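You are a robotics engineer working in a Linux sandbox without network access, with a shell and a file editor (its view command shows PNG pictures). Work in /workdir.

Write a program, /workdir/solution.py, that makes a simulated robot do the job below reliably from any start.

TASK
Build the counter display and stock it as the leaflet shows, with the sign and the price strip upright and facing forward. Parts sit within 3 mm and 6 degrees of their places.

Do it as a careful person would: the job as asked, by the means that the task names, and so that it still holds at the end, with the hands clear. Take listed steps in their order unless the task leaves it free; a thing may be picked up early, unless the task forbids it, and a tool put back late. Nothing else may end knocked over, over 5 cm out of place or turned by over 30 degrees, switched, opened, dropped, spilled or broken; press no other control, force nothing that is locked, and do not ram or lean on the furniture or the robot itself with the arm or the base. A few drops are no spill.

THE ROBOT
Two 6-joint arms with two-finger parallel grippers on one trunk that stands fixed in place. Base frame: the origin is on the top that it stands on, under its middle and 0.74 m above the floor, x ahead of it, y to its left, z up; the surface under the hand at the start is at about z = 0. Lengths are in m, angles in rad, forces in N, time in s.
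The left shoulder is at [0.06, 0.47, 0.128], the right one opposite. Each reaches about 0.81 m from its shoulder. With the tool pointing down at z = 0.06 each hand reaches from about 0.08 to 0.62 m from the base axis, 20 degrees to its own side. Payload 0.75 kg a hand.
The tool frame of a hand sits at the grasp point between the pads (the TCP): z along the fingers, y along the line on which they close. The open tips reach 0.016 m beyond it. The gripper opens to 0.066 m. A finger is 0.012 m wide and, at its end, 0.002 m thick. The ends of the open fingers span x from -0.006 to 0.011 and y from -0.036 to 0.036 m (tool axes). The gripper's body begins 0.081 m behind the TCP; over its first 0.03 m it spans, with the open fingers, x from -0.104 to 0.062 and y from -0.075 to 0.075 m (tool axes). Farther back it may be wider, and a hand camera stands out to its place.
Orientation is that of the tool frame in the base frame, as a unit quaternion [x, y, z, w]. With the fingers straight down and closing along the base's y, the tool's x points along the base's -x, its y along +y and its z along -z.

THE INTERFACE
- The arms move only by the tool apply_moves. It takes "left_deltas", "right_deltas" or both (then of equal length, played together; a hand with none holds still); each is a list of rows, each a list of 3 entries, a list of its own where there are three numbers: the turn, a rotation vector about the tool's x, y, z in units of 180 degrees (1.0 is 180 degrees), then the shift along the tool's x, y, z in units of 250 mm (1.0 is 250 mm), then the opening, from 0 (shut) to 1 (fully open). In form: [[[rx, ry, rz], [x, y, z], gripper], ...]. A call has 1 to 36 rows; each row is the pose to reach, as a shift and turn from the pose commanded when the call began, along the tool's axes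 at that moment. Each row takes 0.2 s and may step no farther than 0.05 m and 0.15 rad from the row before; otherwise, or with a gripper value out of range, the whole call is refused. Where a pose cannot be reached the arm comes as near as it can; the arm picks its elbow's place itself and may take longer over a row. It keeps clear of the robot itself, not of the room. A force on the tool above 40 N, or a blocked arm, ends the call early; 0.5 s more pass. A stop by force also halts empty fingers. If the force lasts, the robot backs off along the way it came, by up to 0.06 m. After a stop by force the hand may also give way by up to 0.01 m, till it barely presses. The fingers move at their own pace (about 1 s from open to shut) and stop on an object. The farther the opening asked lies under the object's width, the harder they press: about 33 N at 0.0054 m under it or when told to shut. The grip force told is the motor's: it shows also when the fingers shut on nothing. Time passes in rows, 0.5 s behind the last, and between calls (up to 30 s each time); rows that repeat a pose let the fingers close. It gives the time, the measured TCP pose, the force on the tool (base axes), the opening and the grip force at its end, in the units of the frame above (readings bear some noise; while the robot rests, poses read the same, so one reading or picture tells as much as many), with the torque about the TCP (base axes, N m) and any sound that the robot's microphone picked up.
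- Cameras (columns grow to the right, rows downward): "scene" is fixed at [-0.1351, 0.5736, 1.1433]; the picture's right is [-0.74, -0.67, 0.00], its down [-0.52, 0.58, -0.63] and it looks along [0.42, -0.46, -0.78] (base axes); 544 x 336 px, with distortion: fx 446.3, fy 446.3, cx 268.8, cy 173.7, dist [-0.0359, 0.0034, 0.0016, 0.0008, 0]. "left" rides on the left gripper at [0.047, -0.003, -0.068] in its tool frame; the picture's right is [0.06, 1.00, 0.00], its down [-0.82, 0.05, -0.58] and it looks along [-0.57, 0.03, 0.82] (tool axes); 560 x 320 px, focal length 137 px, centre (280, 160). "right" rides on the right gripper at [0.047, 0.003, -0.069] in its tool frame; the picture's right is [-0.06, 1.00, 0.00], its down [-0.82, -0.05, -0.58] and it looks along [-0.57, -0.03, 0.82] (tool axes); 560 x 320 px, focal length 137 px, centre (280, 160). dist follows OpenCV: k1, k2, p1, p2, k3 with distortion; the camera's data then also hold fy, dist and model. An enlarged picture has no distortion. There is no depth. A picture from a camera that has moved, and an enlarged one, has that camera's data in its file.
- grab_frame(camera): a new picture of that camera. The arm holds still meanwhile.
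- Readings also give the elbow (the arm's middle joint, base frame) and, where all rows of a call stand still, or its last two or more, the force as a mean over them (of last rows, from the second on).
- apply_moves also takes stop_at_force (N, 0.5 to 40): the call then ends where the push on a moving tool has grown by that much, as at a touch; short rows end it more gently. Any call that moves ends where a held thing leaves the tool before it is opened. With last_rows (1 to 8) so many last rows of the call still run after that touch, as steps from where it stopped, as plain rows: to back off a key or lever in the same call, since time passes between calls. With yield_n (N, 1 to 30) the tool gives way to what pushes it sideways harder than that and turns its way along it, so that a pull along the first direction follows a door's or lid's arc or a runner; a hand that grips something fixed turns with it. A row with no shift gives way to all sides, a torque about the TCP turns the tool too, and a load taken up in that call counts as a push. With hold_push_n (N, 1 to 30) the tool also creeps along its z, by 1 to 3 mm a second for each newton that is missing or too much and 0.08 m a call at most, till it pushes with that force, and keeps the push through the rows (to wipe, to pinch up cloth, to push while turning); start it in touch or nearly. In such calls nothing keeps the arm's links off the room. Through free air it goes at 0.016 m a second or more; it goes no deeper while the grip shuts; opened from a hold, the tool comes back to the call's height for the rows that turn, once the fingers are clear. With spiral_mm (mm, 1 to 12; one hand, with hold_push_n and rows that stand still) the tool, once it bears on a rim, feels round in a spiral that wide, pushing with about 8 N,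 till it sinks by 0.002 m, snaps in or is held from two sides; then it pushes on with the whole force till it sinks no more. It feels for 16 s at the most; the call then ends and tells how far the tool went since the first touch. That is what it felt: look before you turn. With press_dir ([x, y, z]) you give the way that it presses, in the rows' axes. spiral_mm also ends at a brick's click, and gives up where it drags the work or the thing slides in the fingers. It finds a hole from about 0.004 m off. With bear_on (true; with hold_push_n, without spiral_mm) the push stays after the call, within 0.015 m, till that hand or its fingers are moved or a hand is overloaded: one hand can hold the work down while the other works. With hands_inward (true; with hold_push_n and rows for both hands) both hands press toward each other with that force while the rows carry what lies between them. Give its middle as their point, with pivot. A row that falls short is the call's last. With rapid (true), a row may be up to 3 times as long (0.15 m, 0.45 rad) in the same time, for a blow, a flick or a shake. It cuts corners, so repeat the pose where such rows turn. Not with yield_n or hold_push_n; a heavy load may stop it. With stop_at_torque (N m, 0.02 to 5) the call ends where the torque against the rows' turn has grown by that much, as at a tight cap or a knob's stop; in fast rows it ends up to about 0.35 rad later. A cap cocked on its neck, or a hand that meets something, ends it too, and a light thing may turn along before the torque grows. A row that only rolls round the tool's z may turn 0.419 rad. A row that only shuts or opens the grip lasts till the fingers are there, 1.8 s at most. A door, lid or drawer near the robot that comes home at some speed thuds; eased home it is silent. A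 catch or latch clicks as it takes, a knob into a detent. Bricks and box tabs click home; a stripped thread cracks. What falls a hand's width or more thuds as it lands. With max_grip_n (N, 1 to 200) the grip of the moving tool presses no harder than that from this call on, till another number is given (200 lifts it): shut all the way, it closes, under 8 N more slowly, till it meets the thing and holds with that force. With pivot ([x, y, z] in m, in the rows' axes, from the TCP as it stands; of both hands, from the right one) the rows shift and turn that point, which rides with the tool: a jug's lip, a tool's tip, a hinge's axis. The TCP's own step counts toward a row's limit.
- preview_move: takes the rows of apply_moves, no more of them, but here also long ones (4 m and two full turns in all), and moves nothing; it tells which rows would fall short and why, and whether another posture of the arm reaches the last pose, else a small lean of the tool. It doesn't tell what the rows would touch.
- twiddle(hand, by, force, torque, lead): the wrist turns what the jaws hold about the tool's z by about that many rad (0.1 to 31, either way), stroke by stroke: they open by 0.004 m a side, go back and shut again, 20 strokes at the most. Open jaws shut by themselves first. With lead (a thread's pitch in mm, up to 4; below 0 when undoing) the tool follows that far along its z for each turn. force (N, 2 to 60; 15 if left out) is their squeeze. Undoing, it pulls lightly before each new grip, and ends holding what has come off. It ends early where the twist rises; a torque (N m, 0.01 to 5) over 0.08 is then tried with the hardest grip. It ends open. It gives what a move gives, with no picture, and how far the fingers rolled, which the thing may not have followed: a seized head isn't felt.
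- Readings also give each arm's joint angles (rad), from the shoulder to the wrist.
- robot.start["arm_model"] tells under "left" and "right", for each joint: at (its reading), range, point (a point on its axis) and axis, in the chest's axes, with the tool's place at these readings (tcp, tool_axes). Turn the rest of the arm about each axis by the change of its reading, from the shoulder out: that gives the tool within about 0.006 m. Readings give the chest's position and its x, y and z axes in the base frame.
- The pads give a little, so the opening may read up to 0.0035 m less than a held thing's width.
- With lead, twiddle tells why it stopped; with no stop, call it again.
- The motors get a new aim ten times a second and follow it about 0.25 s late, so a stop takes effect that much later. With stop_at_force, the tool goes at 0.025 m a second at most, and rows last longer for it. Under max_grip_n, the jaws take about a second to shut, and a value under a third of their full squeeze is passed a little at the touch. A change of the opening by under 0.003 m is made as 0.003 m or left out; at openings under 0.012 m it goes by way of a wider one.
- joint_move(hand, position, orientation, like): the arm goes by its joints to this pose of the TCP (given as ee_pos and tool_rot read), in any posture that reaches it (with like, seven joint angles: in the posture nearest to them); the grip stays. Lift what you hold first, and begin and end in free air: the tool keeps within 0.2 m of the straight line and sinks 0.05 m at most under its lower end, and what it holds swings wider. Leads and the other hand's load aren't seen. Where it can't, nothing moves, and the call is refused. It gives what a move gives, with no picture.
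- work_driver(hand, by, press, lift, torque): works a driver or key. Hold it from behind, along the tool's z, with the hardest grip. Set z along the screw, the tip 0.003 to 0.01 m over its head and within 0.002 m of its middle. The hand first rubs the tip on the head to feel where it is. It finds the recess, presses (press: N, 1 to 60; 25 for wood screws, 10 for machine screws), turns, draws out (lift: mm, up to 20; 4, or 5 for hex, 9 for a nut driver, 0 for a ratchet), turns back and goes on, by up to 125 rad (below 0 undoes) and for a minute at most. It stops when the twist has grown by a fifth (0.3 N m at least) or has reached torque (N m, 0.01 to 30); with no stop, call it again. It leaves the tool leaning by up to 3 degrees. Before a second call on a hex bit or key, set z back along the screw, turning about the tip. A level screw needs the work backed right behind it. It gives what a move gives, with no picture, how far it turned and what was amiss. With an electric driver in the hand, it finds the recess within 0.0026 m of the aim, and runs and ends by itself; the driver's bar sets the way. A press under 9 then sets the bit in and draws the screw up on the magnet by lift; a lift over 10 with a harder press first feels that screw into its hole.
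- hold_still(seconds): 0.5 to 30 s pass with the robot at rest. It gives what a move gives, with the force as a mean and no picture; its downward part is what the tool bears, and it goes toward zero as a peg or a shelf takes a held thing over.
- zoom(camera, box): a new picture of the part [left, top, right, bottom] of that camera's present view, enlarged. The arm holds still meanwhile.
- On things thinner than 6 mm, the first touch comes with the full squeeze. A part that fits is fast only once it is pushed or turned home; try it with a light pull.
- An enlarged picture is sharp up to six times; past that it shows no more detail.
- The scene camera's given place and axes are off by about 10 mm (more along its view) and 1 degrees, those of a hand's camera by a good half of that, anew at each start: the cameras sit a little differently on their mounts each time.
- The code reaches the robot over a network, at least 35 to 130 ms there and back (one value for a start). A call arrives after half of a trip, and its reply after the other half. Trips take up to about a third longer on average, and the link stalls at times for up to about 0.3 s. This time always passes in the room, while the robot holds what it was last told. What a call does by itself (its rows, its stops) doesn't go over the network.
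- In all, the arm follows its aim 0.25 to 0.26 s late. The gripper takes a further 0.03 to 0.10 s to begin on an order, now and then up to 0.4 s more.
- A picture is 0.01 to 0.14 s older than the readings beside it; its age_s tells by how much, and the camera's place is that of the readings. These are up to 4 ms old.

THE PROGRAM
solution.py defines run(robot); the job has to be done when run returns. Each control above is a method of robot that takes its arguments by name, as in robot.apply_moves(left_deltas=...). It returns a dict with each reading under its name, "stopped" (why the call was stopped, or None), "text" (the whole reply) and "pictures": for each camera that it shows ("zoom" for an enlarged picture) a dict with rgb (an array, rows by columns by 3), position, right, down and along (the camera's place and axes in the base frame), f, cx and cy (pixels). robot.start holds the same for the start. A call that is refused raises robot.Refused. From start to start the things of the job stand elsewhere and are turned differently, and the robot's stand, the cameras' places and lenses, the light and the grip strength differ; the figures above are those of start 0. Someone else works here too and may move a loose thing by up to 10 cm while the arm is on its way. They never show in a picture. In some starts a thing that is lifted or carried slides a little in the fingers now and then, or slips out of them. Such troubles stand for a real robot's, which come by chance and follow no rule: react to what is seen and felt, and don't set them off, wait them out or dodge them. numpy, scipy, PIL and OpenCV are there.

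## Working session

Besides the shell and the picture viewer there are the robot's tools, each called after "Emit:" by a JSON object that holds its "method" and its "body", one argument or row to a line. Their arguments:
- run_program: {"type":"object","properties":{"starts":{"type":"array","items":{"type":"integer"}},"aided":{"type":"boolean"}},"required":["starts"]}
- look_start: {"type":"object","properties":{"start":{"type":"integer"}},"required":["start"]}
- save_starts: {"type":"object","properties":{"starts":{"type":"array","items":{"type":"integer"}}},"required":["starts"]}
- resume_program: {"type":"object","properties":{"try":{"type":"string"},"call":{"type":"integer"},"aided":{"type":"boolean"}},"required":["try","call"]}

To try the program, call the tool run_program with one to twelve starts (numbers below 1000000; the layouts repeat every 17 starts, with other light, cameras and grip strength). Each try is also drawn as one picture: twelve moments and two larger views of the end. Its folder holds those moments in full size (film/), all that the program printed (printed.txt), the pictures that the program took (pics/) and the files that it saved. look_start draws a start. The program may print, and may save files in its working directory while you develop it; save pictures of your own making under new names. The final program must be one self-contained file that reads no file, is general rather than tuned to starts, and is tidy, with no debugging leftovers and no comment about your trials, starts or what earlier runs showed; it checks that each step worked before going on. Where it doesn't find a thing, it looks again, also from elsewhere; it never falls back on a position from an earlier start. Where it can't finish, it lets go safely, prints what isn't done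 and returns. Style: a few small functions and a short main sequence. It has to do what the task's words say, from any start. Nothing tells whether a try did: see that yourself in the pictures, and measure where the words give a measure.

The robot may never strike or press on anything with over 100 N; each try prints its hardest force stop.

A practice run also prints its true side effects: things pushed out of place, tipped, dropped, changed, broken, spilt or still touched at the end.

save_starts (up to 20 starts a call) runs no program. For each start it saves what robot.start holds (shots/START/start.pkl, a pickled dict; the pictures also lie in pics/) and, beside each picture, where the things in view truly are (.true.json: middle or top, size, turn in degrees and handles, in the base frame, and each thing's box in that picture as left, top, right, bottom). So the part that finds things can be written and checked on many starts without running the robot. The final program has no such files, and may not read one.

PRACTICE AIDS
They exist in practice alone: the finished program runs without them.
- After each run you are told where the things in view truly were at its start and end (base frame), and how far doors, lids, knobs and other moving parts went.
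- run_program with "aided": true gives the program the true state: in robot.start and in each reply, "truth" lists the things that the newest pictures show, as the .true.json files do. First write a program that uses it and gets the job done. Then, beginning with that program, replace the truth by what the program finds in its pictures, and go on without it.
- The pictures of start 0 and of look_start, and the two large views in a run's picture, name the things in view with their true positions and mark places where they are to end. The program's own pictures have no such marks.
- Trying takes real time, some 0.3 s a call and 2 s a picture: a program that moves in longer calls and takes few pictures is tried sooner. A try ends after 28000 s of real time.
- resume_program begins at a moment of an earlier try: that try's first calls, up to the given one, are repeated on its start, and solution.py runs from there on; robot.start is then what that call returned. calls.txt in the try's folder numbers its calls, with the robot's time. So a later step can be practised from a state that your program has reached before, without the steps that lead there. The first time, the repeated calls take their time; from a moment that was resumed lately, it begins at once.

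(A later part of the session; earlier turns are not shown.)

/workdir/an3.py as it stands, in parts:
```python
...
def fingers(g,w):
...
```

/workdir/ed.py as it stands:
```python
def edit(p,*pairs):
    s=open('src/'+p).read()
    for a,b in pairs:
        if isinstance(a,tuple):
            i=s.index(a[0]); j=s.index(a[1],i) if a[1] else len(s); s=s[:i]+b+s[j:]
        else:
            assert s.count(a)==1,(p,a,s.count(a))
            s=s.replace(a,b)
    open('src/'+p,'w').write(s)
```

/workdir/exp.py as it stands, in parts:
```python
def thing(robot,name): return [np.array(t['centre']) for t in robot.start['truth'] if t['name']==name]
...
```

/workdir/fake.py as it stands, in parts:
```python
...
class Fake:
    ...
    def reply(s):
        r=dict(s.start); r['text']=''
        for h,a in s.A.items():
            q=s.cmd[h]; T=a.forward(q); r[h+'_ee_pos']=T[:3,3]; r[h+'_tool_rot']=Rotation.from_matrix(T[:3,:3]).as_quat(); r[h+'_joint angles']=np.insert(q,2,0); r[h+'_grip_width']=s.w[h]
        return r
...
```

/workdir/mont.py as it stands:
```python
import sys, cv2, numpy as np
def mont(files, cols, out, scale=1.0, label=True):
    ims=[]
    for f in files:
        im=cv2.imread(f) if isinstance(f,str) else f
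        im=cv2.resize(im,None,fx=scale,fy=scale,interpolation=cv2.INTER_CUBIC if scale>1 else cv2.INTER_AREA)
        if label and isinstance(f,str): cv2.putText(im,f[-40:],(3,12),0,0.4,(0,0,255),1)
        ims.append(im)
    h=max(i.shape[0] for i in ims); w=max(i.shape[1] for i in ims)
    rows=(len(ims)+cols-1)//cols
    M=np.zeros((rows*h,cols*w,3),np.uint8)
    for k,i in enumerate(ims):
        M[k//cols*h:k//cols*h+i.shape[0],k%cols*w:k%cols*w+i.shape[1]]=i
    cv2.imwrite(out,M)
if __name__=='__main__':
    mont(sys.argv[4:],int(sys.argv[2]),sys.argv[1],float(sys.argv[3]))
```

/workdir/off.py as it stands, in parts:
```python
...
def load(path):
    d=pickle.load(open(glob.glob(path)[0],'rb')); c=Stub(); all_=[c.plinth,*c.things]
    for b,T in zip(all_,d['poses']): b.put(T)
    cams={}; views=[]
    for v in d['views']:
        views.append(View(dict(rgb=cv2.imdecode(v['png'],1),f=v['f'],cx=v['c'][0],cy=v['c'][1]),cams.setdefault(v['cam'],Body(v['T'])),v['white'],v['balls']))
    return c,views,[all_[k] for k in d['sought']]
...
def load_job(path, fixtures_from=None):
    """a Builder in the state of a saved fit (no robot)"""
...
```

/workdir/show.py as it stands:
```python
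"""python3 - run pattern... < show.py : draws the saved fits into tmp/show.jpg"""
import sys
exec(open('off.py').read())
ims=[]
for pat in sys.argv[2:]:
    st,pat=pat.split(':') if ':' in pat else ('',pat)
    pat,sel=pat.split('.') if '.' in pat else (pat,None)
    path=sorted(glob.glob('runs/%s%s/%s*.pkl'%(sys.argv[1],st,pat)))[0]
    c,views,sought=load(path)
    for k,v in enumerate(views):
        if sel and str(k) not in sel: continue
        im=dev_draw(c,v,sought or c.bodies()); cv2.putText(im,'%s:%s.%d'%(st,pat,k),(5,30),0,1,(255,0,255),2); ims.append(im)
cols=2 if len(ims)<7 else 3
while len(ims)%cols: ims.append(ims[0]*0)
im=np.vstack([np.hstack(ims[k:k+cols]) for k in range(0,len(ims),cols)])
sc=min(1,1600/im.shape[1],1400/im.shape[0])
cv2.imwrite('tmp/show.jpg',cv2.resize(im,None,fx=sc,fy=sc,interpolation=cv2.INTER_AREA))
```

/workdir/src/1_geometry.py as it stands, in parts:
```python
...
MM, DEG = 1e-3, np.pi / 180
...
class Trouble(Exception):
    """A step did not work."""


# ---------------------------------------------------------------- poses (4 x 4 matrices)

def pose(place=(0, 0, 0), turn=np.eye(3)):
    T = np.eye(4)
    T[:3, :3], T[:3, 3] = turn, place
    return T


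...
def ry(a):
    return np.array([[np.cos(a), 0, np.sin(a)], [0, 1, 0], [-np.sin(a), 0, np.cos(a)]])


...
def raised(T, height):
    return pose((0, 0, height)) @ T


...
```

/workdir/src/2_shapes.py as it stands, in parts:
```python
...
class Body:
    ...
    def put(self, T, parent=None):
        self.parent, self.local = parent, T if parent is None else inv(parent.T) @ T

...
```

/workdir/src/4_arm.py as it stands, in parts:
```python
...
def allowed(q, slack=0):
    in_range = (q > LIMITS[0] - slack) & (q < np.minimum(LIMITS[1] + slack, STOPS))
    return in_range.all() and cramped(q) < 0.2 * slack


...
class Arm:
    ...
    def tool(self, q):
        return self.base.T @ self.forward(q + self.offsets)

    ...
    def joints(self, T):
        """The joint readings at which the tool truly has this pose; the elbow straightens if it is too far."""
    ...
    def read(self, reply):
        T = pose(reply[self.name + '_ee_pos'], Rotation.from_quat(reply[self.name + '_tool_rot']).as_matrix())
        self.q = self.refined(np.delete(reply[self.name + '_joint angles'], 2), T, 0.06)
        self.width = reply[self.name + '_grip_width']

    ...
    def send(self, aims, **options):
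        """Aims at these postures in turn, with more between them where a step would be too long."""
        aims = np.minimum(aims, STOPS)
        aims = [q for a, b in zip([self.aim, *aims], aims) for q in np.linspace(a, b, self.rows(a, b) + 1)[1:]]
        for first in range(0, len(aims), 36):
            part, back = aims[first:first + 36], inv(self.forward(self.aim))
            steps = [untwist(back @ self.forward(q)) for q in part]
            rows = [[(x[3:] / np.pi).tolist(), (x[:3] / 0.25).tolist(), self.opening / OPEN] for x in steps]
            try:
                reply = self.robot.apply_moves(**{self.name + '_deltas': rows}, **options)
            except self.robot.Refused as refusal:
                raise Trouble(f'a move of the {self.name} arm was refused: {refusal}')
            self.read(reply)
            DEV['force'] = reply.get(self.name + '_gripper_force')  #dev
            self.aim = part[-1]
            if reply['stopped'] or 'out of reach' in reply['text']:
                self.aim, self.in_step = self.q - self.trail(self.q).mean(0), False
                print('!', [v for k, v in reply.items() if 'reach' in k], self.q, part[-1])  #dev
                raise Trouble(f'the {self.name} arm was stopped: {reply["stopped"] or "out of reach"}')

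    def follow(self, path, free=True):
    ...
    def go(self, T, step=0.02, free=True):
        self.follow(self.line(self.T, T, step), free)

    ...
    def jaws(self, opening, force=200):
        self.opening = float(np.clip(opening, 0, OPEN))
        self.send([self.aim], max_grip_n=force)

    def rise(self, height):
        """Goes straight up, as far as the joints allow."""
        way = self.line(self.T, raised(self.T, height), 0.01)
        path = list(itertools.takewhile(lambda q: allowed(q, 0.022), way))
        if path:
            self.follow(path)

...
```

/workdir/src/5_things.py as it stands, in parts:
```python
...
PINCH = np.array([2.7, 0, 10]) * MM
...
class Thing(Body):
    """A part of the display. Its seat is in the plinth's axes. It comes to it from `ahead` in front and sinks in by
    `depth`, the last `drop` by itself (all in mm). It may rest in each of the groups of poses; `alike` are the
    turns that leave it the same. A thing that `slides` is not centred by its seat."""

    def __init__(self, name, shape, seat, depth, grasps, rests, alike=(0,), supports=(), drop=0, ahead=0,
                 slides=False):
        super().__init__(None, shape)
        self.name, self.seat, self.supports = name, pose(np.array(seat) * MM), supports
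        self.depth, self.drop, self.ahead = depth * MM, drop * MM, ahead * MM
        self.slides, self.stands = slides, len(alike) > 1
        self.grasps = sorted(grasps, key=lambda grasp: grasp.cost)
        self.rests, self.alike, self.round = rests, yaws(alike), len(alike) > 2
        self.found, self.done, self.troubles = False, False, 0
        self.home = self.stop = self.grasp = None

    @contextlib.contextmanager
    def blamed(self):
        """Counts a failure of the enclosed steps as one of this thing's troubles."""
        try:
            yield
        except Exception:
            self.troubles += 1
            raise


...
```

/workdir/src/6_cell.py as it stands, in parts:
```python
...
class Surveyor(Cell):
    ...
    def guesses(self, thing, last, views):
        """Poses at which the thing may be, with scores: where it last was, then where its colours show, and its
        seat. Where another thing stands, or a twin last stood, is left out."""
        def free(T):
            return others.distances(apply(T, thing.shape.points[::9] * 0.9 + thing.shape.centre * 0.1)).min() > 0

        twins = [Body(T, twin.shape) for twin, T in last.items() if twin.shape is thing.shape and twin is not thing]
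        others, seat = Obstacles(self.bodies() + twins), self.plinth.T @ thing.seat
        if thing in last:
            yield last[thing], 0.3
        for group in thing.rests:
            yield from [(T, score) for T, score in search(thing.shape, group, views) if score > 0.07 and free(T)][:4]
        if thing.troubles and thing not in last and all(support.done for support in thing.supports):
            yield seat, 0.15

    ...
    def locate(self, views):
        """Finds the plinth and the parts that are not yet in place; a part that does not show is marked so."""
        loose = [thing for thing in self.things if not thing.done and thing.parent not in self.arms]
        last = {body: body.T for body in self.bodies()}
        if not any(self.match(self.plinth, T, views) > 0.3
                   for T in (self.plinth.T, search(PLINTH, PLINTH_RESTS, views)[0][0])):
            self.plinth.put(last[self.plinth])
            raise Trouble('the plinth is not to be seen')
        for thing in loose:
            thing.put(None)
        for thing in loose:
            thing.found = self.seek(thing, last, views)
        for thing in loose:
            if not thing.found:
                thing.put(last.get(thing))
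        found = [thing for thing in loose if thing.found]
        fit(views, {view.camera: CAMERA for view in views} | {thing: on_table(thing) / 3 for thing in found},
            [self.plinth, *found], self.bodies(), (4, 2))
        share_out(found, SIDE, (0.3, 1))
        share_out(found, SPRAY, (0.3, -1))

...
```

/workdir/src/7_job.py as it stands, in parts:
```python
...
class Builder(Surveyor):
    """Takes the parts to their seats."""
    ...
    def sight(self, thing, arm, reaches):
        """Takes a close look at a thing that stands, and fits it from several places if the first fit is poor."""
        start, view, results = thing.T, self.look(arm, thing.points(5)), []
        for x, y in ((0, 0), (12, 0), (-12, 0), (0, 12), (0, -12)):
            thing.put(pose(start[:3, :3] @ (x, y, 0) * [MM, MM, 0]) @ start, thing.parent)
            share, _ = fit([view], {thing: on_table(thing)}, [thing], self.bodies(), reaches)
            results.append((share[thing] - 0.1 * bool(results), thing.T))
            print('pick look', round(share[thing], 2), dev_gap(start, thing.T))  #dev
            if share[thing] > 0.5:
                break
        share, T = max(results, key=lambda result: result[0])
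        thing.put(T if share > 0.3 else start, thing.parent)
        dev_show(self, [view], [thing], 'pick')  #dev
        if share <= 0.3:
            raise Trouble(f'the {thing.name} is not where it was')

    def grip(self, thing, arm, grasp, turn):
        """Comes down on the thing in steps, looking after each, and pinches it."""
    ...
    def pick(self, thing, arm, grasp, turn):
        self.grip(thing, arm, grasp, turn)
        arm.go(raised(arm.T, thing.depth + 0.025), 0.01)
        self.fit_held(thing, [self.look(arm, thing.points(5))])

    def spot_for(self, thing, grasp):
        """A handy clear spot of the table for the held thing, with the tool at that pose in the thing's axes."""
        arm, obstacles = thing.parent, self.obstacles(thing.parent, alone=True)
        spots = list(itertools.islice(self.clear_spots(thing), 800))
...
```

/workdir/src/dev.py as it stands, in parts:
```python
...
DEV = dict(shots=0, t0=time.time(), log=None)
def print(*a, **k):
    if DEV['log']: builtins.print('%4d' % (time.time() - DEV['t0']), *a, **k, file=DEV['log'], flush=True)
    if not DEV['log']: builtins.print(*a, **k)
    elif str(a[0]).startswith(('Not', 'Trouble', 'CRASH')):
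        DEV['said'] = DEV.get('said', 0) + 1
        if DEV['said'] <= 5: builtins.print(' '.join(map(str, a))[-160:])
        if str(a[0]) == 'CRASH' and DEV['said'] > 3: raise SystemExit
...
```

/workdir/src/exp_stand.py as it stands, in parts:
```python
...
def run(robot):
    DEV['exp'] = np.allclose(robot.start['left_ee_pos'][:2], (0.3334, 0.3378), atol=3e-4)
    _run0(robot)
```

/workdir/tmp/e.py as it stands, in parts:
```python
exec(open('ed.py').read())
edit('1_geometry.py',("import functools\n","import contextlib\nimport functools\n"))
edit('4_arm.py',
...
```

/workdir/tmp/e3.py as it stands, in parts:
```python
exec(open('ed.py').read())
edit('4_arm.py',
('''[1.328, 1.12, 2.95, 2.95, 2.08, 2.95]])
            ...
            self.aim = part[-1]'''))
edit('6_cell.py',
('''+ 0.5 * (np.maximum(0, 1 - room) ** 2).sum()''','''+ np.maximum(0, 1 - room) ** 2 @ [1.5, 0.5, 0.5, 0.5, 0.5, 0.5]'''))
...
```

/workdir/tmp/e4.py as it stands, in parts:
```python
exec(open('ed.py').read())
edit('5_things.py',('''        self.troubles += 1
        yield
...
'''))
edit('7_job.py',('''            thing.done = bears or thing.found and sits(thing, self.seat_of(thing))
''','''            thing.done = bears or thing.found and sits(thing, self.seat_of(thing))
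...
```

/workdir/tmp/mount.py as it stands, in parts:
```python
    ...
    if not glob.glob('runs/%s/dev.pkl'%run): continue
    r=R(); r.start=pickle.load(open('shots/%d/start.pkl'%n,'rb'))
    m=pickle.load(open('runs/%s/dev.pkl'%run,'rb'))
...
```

View /workdir/runs/025_start108/film.png

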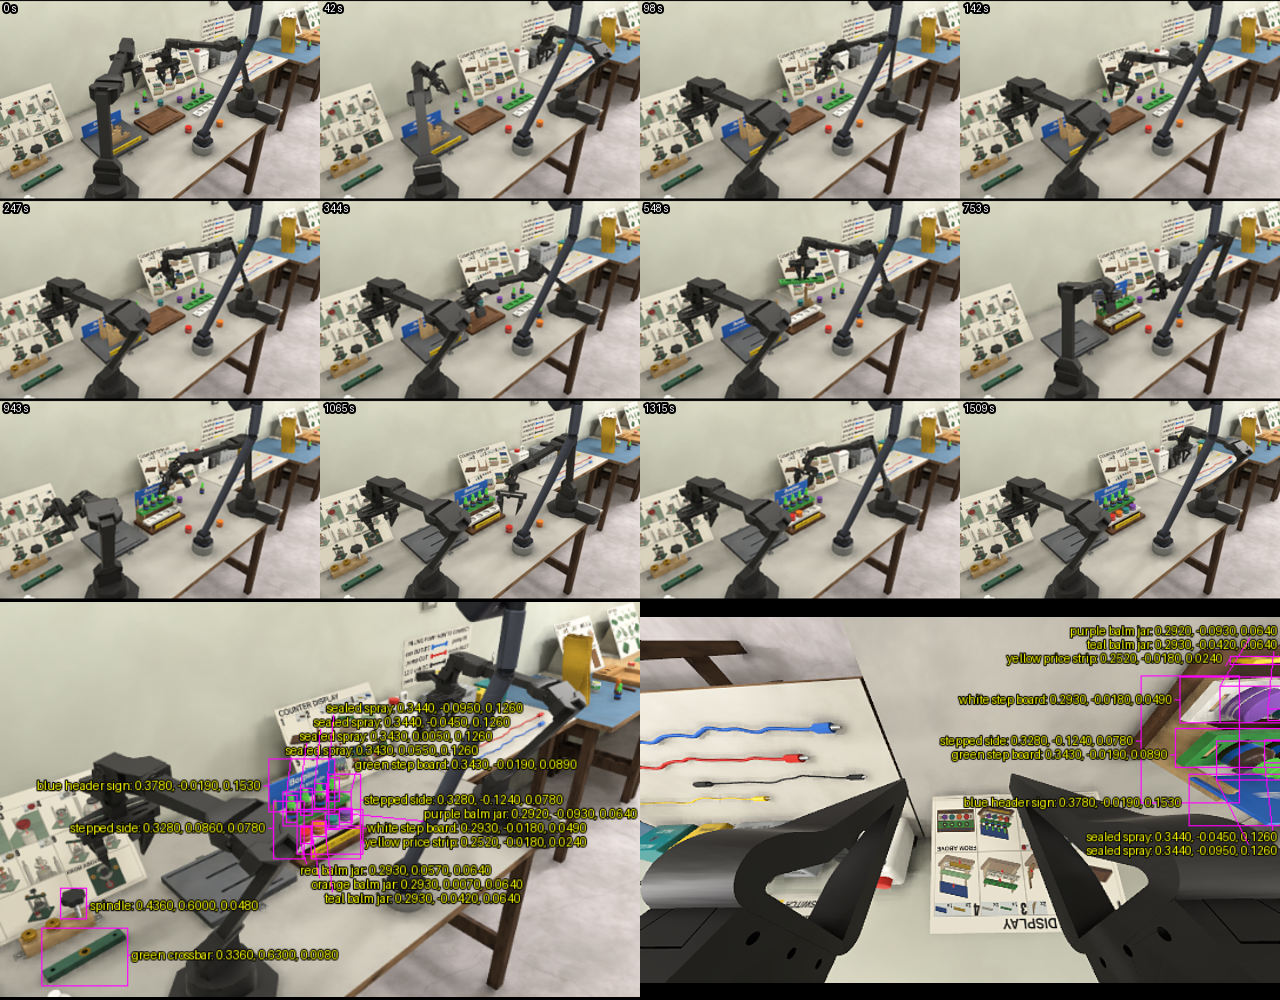

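```bash
cd /workdir && python3 - <<'E'
exec(open('off.py').read())
import re
for run,armi in (('025_start108',1),('024_start1',0)):
    m=pickle.load(open('runs/%s/dev.pkl'%run,'rb'))
    line=[l for l in open('runs/%s/log.txt'%run) if ' ! [' in l][0]
    q,aim=[np.array(x.split(),float) for x in re.findall(r'\[([-0-9. ]+)\]',line)[:2]]
    job=load_job('runs/%s/001pick.pkl'%run); A=job.arms[armi]
    mine=[x for x in m if x['arm']==A.name]
    k=int(np.argmin([norm((A.tool(x['q'])-A.tool(q))[:2,3])+0.1*A.tool(x['q'])[2,3] for x in mine]))
    print(run,'stop z',A.tool(q)[2,3].round(4),'aim z',A.tool(aim)[2,3].round(4),[A.tool(x['q'])[2,3].round(4) for x in mine[k-2:k+3]])
E
grep -A22 "left the tool" runs/025_start108/log.txt | grep "red jar"; grep "  at red jar" runs/025_start108/log.txt; grep -A25 "== sign" runs/025_start111/log.txt | grep -v "#\|pick look" | cut -c1-90; grep -B3 "Trouble: the spray" runs/025_start101/log.txt | grep "#"; python3 - 025_start101 $(grep -B3 "Trouble: the spray" runs/025_start101/log.txt | grep -o "#[0-9]*" | tr -d '#') < show.py
```

```text
025_start108 stop z 0.0676 aim z 0.0882 [np.float64(0.083), np.float64(0.0564), np.float64(0.0347), np.float64(0.1256), np.float64(0.2141)]
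024_start1 stop z 0.1347 aim z 0.17 [np.float64(0.1346), np.float64(0.1064), np.float64(0.0851), np.float64(0.1911), np.float64(0.2424)]
1482    seek red jar 0.7 0.86 [ 0.124 -0.08   0.   ]
1491   at red jar (array([-0.18 , -0.04 ,  0.016]), 'up 1.00')
1492 == red jar right 0.51 direct 0.51 tilt -20 [ 0.  0. 25.] None
1514   held 0 [-0.3 0.1 0.5 | -0.1 0.6 -0.0] red jar 0.77 
1529   held 0 [0.6 -0.1 -0.2 | -0.1 -1.2 0.0] red jar 0.83 
 238   at red jar (array([-0.18 , -0.033,  0.017]), 'up 1.00')
1491   at red jar (array([-0.18 , -0.04 ,  0.016]), 'up 1.00')
 890 == sign left 0.53 direct 0.53 tilt -40 [ 0. 25. 76.] None
 912 grip 0.0031 [-1.4 -0.6 0.6 | -0.1 -0.1 0.0]
 916   held 0 [-0.0 3.5 -3.9 | -2.0 -0.1 0.2] sign 0.97 
 927   held 0 [-0.0 -1.4 2.6 | -2.2 -0.0 -0.0] sign 0.94 
 951   held 0 [0.6 -2.2 0.6 | 4.3 -0.4 0.2] sign 0.98  plinth 0.38 [-0.9 0.0 0.0 | 0.0 -0.
 951 heights 33.9 52.8 [0.4 -2.6 43.3 | 4.7 0.0 0.2]
 957 peck [0.5 0.7 1.6 | 0.1 0.1 -0.1] [-0.4 -0.3 -2.4 | -0.2 -0.2 -0.1]
 966   held 0 [0.2 -1.4 0.5 | -0.1 -0.3 0.4] sign 0.90  plinth 0.58 [-0.1 -0.1 0.0 | 0.0 -
 966 heights 1.5 1.9 [0.6 -1.9 1.7 | -0.1 -0.4 -0.1]
 980   held 0 [-0.3 0.1 0.3 | -0.0 0.3 -0.4] sign 0.90  plinth 0.51 [0.6 0.2 0.0 | 0.0 -0.
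 980 heights 1.8 1.9 [0.6 0.9 1.8 | 0.0 0.3 -0.2]
 988 left 0.91 [0.7 0.8 0.5 | -0.1 -0.8 -0.2]
 988 == spray left 0.16 direct 0.16 tilt -30 [ 0.  0. 28.] None
1005       #057pick
```

View /workdir/tmp/show.jpg

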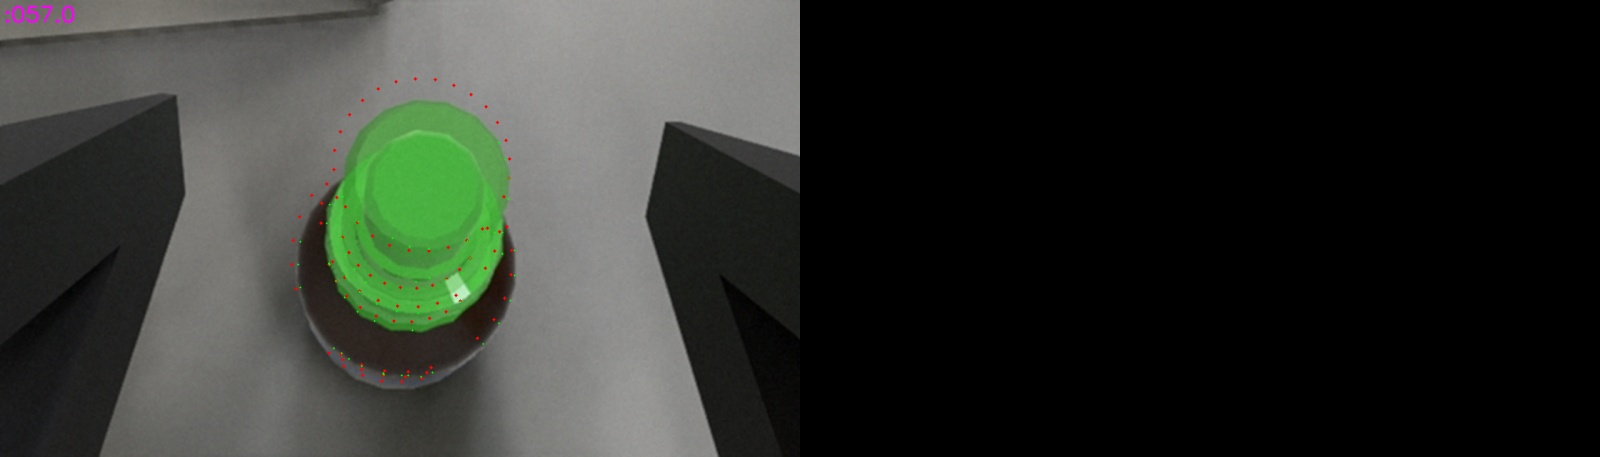

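```bash
cd /workdir && cp -r src old/src_7 && python3 - <<'E'
exec(open('ed.py').read())
edit('1_geometry.py',
('''    """A step did not work."""
''','''    """A step did not work."""


class Slip(Trouble):
    """A held thing has slipped from the fingers."""
'''))
edit('4_arm.py',
("""                raise Trouble(f'the {self.name} arm was stopped: {reply["stopped"] or "out of reach"}')
""","""                why = reply['stopped'] or 'out of reach'
                raise (Slip if 'left the tool' in why else Trouble)(f'the {self.name} arm was stopped: {why}')
"""))
edit('5_things.py',
("""    @contextlib.contextmanager
    def blamed(self):""",'''    def lose(self):
        """Notes that it has left the fingers; it is to be sought first where it was picked up."""
        self.put(self.home)
        self.found = False

    @contextlib.contextmanager
    def blamed(self):'''))
edit('6_cell.py',
("if thing.troubles and thing not in last and all(","if thing.troubles and not thing.found and all("))
edit('7_job.py',
("""        self.grip(thing, arm, grasp, turn)
        arm.go(raised(arm.T, thing.depth + 0.025), 0.01)
""","""        self.grip(thing, arm, grasp, turn)
        try:
            arm.go(raised(arm.T, thing.depth + 0.025), 0.01)
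        except Slip:
            thing.lose()
            raise
"""),
("""                    thing.put(None)
                    thing.found = False
""","""                    thing.lose()
"""),
("thing.put(T if share > 0.3 else start, thing.parent)","thing.put(T if share > 0.25 else start, thing.parent)"),
("if share <= 0.3:\n            raise Trouble(f'the {thing.name} is not where","if share <= 0.25:\n            raise Trouble(f'the {thing.name} is not where"))
import pickle
sig={tuple(map(float,pickle.load(open('shots/%d/start.pkl'%n,'rb'))['left_ee_pos'][:2]))+tuple(map(float,pickle.load(open('shots/%d/start.pkl'%n,'rb'))['right_ee_pos'][:2])):n for n in range(17)}
print(len(sig))
open('src/exp_drop.py','w').write('''

SIG = %r
# start: list of (thing index, kind, which pick of it)
MISHAPS = {2: [(6, 'tip', 0), (12, 'tip', 0)], 3: [(7, 'tip', 0), (5, 'shift', 0)], 5: [(8, 'tip', 0), (10, 'tip', 0)], 7: [(9, 'tip', 0), (5, 'shift', 0)],
           8: [(0, 'drop', 0), (6, 'drop', 0)], 11: [(4, 'drop', 0), (7, 'drop', 0)], 14: [(1, 'drop', 0), (8, 'drop', 0), (2, 'drop', 0)],
           16: [(5, 'drop', 0), (9, 'drop', 0)], 6: [(0, 'drop', 1), (5, 'shift', 0)], 1: [(0, 'drop', 1), (6, 'tip', 0)]}
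_grip0, _place0, _seat0 = Builder.grip, Builder.place, Builder.seat_of
def exp_grip(self, thing, arm, grasp, turn):
    _grip0(self, thing, arm, grasp, turn)
    k = self.things.index(thing); n = DEV.setdefault('picks', {}).get(k, 0); DEV['picks'][k] = n + 1
    for kind in [m[1] for m in DEV['mishaps'] if m[0] == k and m[2] == n and m[1] != 'shift']:
        print('EXP', kind, thing.name)
        arm.go(raised(arm.T, 0.022), 0.01)
        if kind == 'tip':
            options = [arm.T @ pose(PINCH) @ pose(turn=ry(a * DEG)) @ pose(-PINCH) for a in (60, -60)]
            T = min(options, key=lambda T: T[2, 2] + 5 * (not allowed(arm.joints(T))))
            arm.go(T, 0.01)
        arm.jaws(grasp.width + (20 if kind == 'tip' else 3) * MM)
        arm.rise(0.05 if kind == 'tip' else 0.012)
        arm.jaws(0)
        thing.lose()
        raise Slip('EXP slip, width %%.4f' %% arm.width)
def exp_place(self, thing, stop, turn):
    shift = (self.things.index(thing), 'shift', 0)
    if shift in DEV['mishaps']:
        DEV['mishaps'].remove(shift); print('EXP shift')
        Builder.seat_of = lambda s, t: pose((0, 0.004 * (t is thing), 0)) @ _seat0(s, t)
    try: _place0(self, thing, stop, turn)
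    finally: Builder.seat_of = _seat0
Builder.grip, Builder.place = exp_grip, exp_place
_run0 = run
def run(robot):
    me = np.r_[robot.start['left_ee_pos'][:2], robot.start['right_ee_pos'][:2]]
    n = SIG[min(SIG, key=lambda s: norm(me - s))]
    DEV['mishaps'] = list(MISHAPS.get(n, []))
    _run0(robot)
''' % sig)
import numpy as np
S=np.array(list(sig)); D=np.linalg.norm(S[:,None]-S,axis=2)+np.eye(len(S)); print(D.min(), [ (sig[tuple(S[i])],sig[tuple(S[j])]) for i,j in zip(*np.where(D<0.001)) if i<j])
E
python3 build.py exp_drop
```

```text
17
0.013863982111933081 []
1675 lines
```

```bash
cd /workdir && ls && cat src/exp_drop.py && wc -l src/* solution.py && cat build.py
```

```text
an1.py
an2.py
an3.py
build.py
core.py
dev.pkl
dry.py
ed.py
exp.py
fake.py
lg.sh
lib0.py
mont.py
off.py
old
pics
rect.py
runs
shots
show.py
showlog.py
solution.py
src
start0
survey.pkl
tmp
vis.py
vis2.py


SIG = {(0.3221, 0.1482, 0.3679, -0.199): 0, (0.3756, 0.1846, 0.3163, -0.159): 1, (0.3411, 0.0983, 0.3678, -0.1989): 2, (0.3418, 0.2415, 0.2886, -0.0295): 3, (0.3229, 0.1445, 0.3782, -0.1799): 4, (0.3411, 0.0972, 0.3288, -0.1306): 5, (0.3022, 0.186, 0.264, -0.1201): 6, (0.3518, 0.2266, 0.3441, -0.0829): 7, (0.3334, 0.3378, 0.2888, -0.026): 8, (0.3348, 0.1163, 0.3347, -0.1158): 9, (0.3369, 0.1087, 0.3718, -0.1918): 10, (0.4074, 0.3209, 0.2874, -0.0376): 11, (0.3292, 0.1315, 0.3243, -0.1439): 12, (0.2777, 0.0854, 0.3122, -0.1682): 13, (0.4047, 0.2692, 0.3474, -0.0697): 14, (0.3317, 0.1246, 0.317, -0.1592): 15, (0.3615, 0.2858, 0.346, -0.0755): 16}
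# start: list of (thing index, kind, which pick of it)
MISHAPS = {2: [(6, 'tip', 0), (12, 'tip', 0)], 3: [(7, 'tip', 0), (5, 'shift', 0)], 5: [(8, 'tip', 0), (10, 'tip', 0)], 7: [(9, 'tip', 0), (5, 'shift', 0)],
           8: [(0, 'drop', 0), (6, 'drop', 0)], 11: [(4, 'drop', 0), (7, 'drop', 0)], 14: [(1, 'drop', 0), (8, 'drop', 0), (2, 'drop', 0)],
           16: [(5, 'drop', 0), (9, 'drop', 0)], 6: [(0, 'drop', 1), (5, 'shift', 0)], 1: [(0, 'drop', 1), (6, 'tip', 0)]}
_grip0, _place0, _seat0 = Builder.grip, Builder.place, Builder.seat_of
def exp_grip(self, thing, arm, grasp, turn):
    _grip0(self, thing, arm, grasp, turn)
    k = self.things.index(thing); n = DEV.setdefault('picks', {}).get(k, 0); DEV['picks'][k] = n + 1
    for kind in [m[1] for m in DEV['mishaps'] if m[0] == k and m[2] == n and m[1] != 'shift']:
        print('EXP', kind, thing.name)
        arm.go(raised(arm.T, 0.022), 0.01)
        if kind == 'tip':
            options = [arm.T @ pose(PINCH) @ pose(turn=ry(a * DEG)) @ pose(-PINCH) for a in (60, -60)]
            T = min(options, key=lambda T: T[2, 2] + 5 * (not allowed(arm.joints(T))))
            arm.go(T, 0.01)
        arm.jaws(grasp.width + (20 if kind == 'tip' else 3) * MM)
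        arm.rise(0.05 if kind == 'tip' else 0.012)
        arm.jaws(0)
        thing.lose()
        raise Slip('EXP slip, width %.4f' % arm.width)
def exp_place(self, thing, stop, turn):
    shift = (self.things.index(thing), 'shift', 0)
    if shift in DEV['mishaps']:
        DEV['mishaps'].remove(shift); print('EXP shift')
        Builder.seat_of = lambda s, t: pose((0, 0.004 * (t is thing), 0)) @ _seat0(s, t)
    try: _place0(self, thing, stop, turn)
    finally: Builder.seat_of = _seat0
Builder.grip, Builder.place = exp_grip, exp_place
_run0 = run
def run(robot):
    me = np.r_[robot.start['left_ee_pos'][:2], robot.start['right_ee_pos'][:2]]
    n = SIG[min(SIG, key=lambda s: norm(me - s))]
    DEV['mishaps'] = list(MISHAPS.get(n, []))
    _run0(robot)
    74 src/1_geometry.py
   120 src/2_shapes.py
   232 src/3_vision.py
   234 src/4_arm.py
   101 src/5_things.py
   331 src/6_cell.py
   478 src/7_job.py
    68 src/dev.py
    16 src/exp1.py
    12 src/exp2.py
    37 src/exp_drop.py
    19 src/exp_pole.py
    21 src/exp_self.py
    19 src/exp_stand.py
  1675 solution.py
  3437 total
"""python3 build.py [extra files in src] ; 'final' strips the dev lines"""
import sys,glob,re
final='final' in sys.argv
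extra=[a for a in sys.argv[1:] if a!='final']
files=sorted(glob.glob('src/[0-9]_*.py'))+([] if final else ['src/dev.py'])+['src/%s.py'%e for e in extra]
s=''.join(open(f).read() for f in files)
if final: s=''.join(l for l in s.splitlines(True) if not l.rstrip().endswith('#dev'))
open('solution.py','w').write(s); compile(s,'solution.py','exec'); print(len(s.splitlines()),'lines')
```

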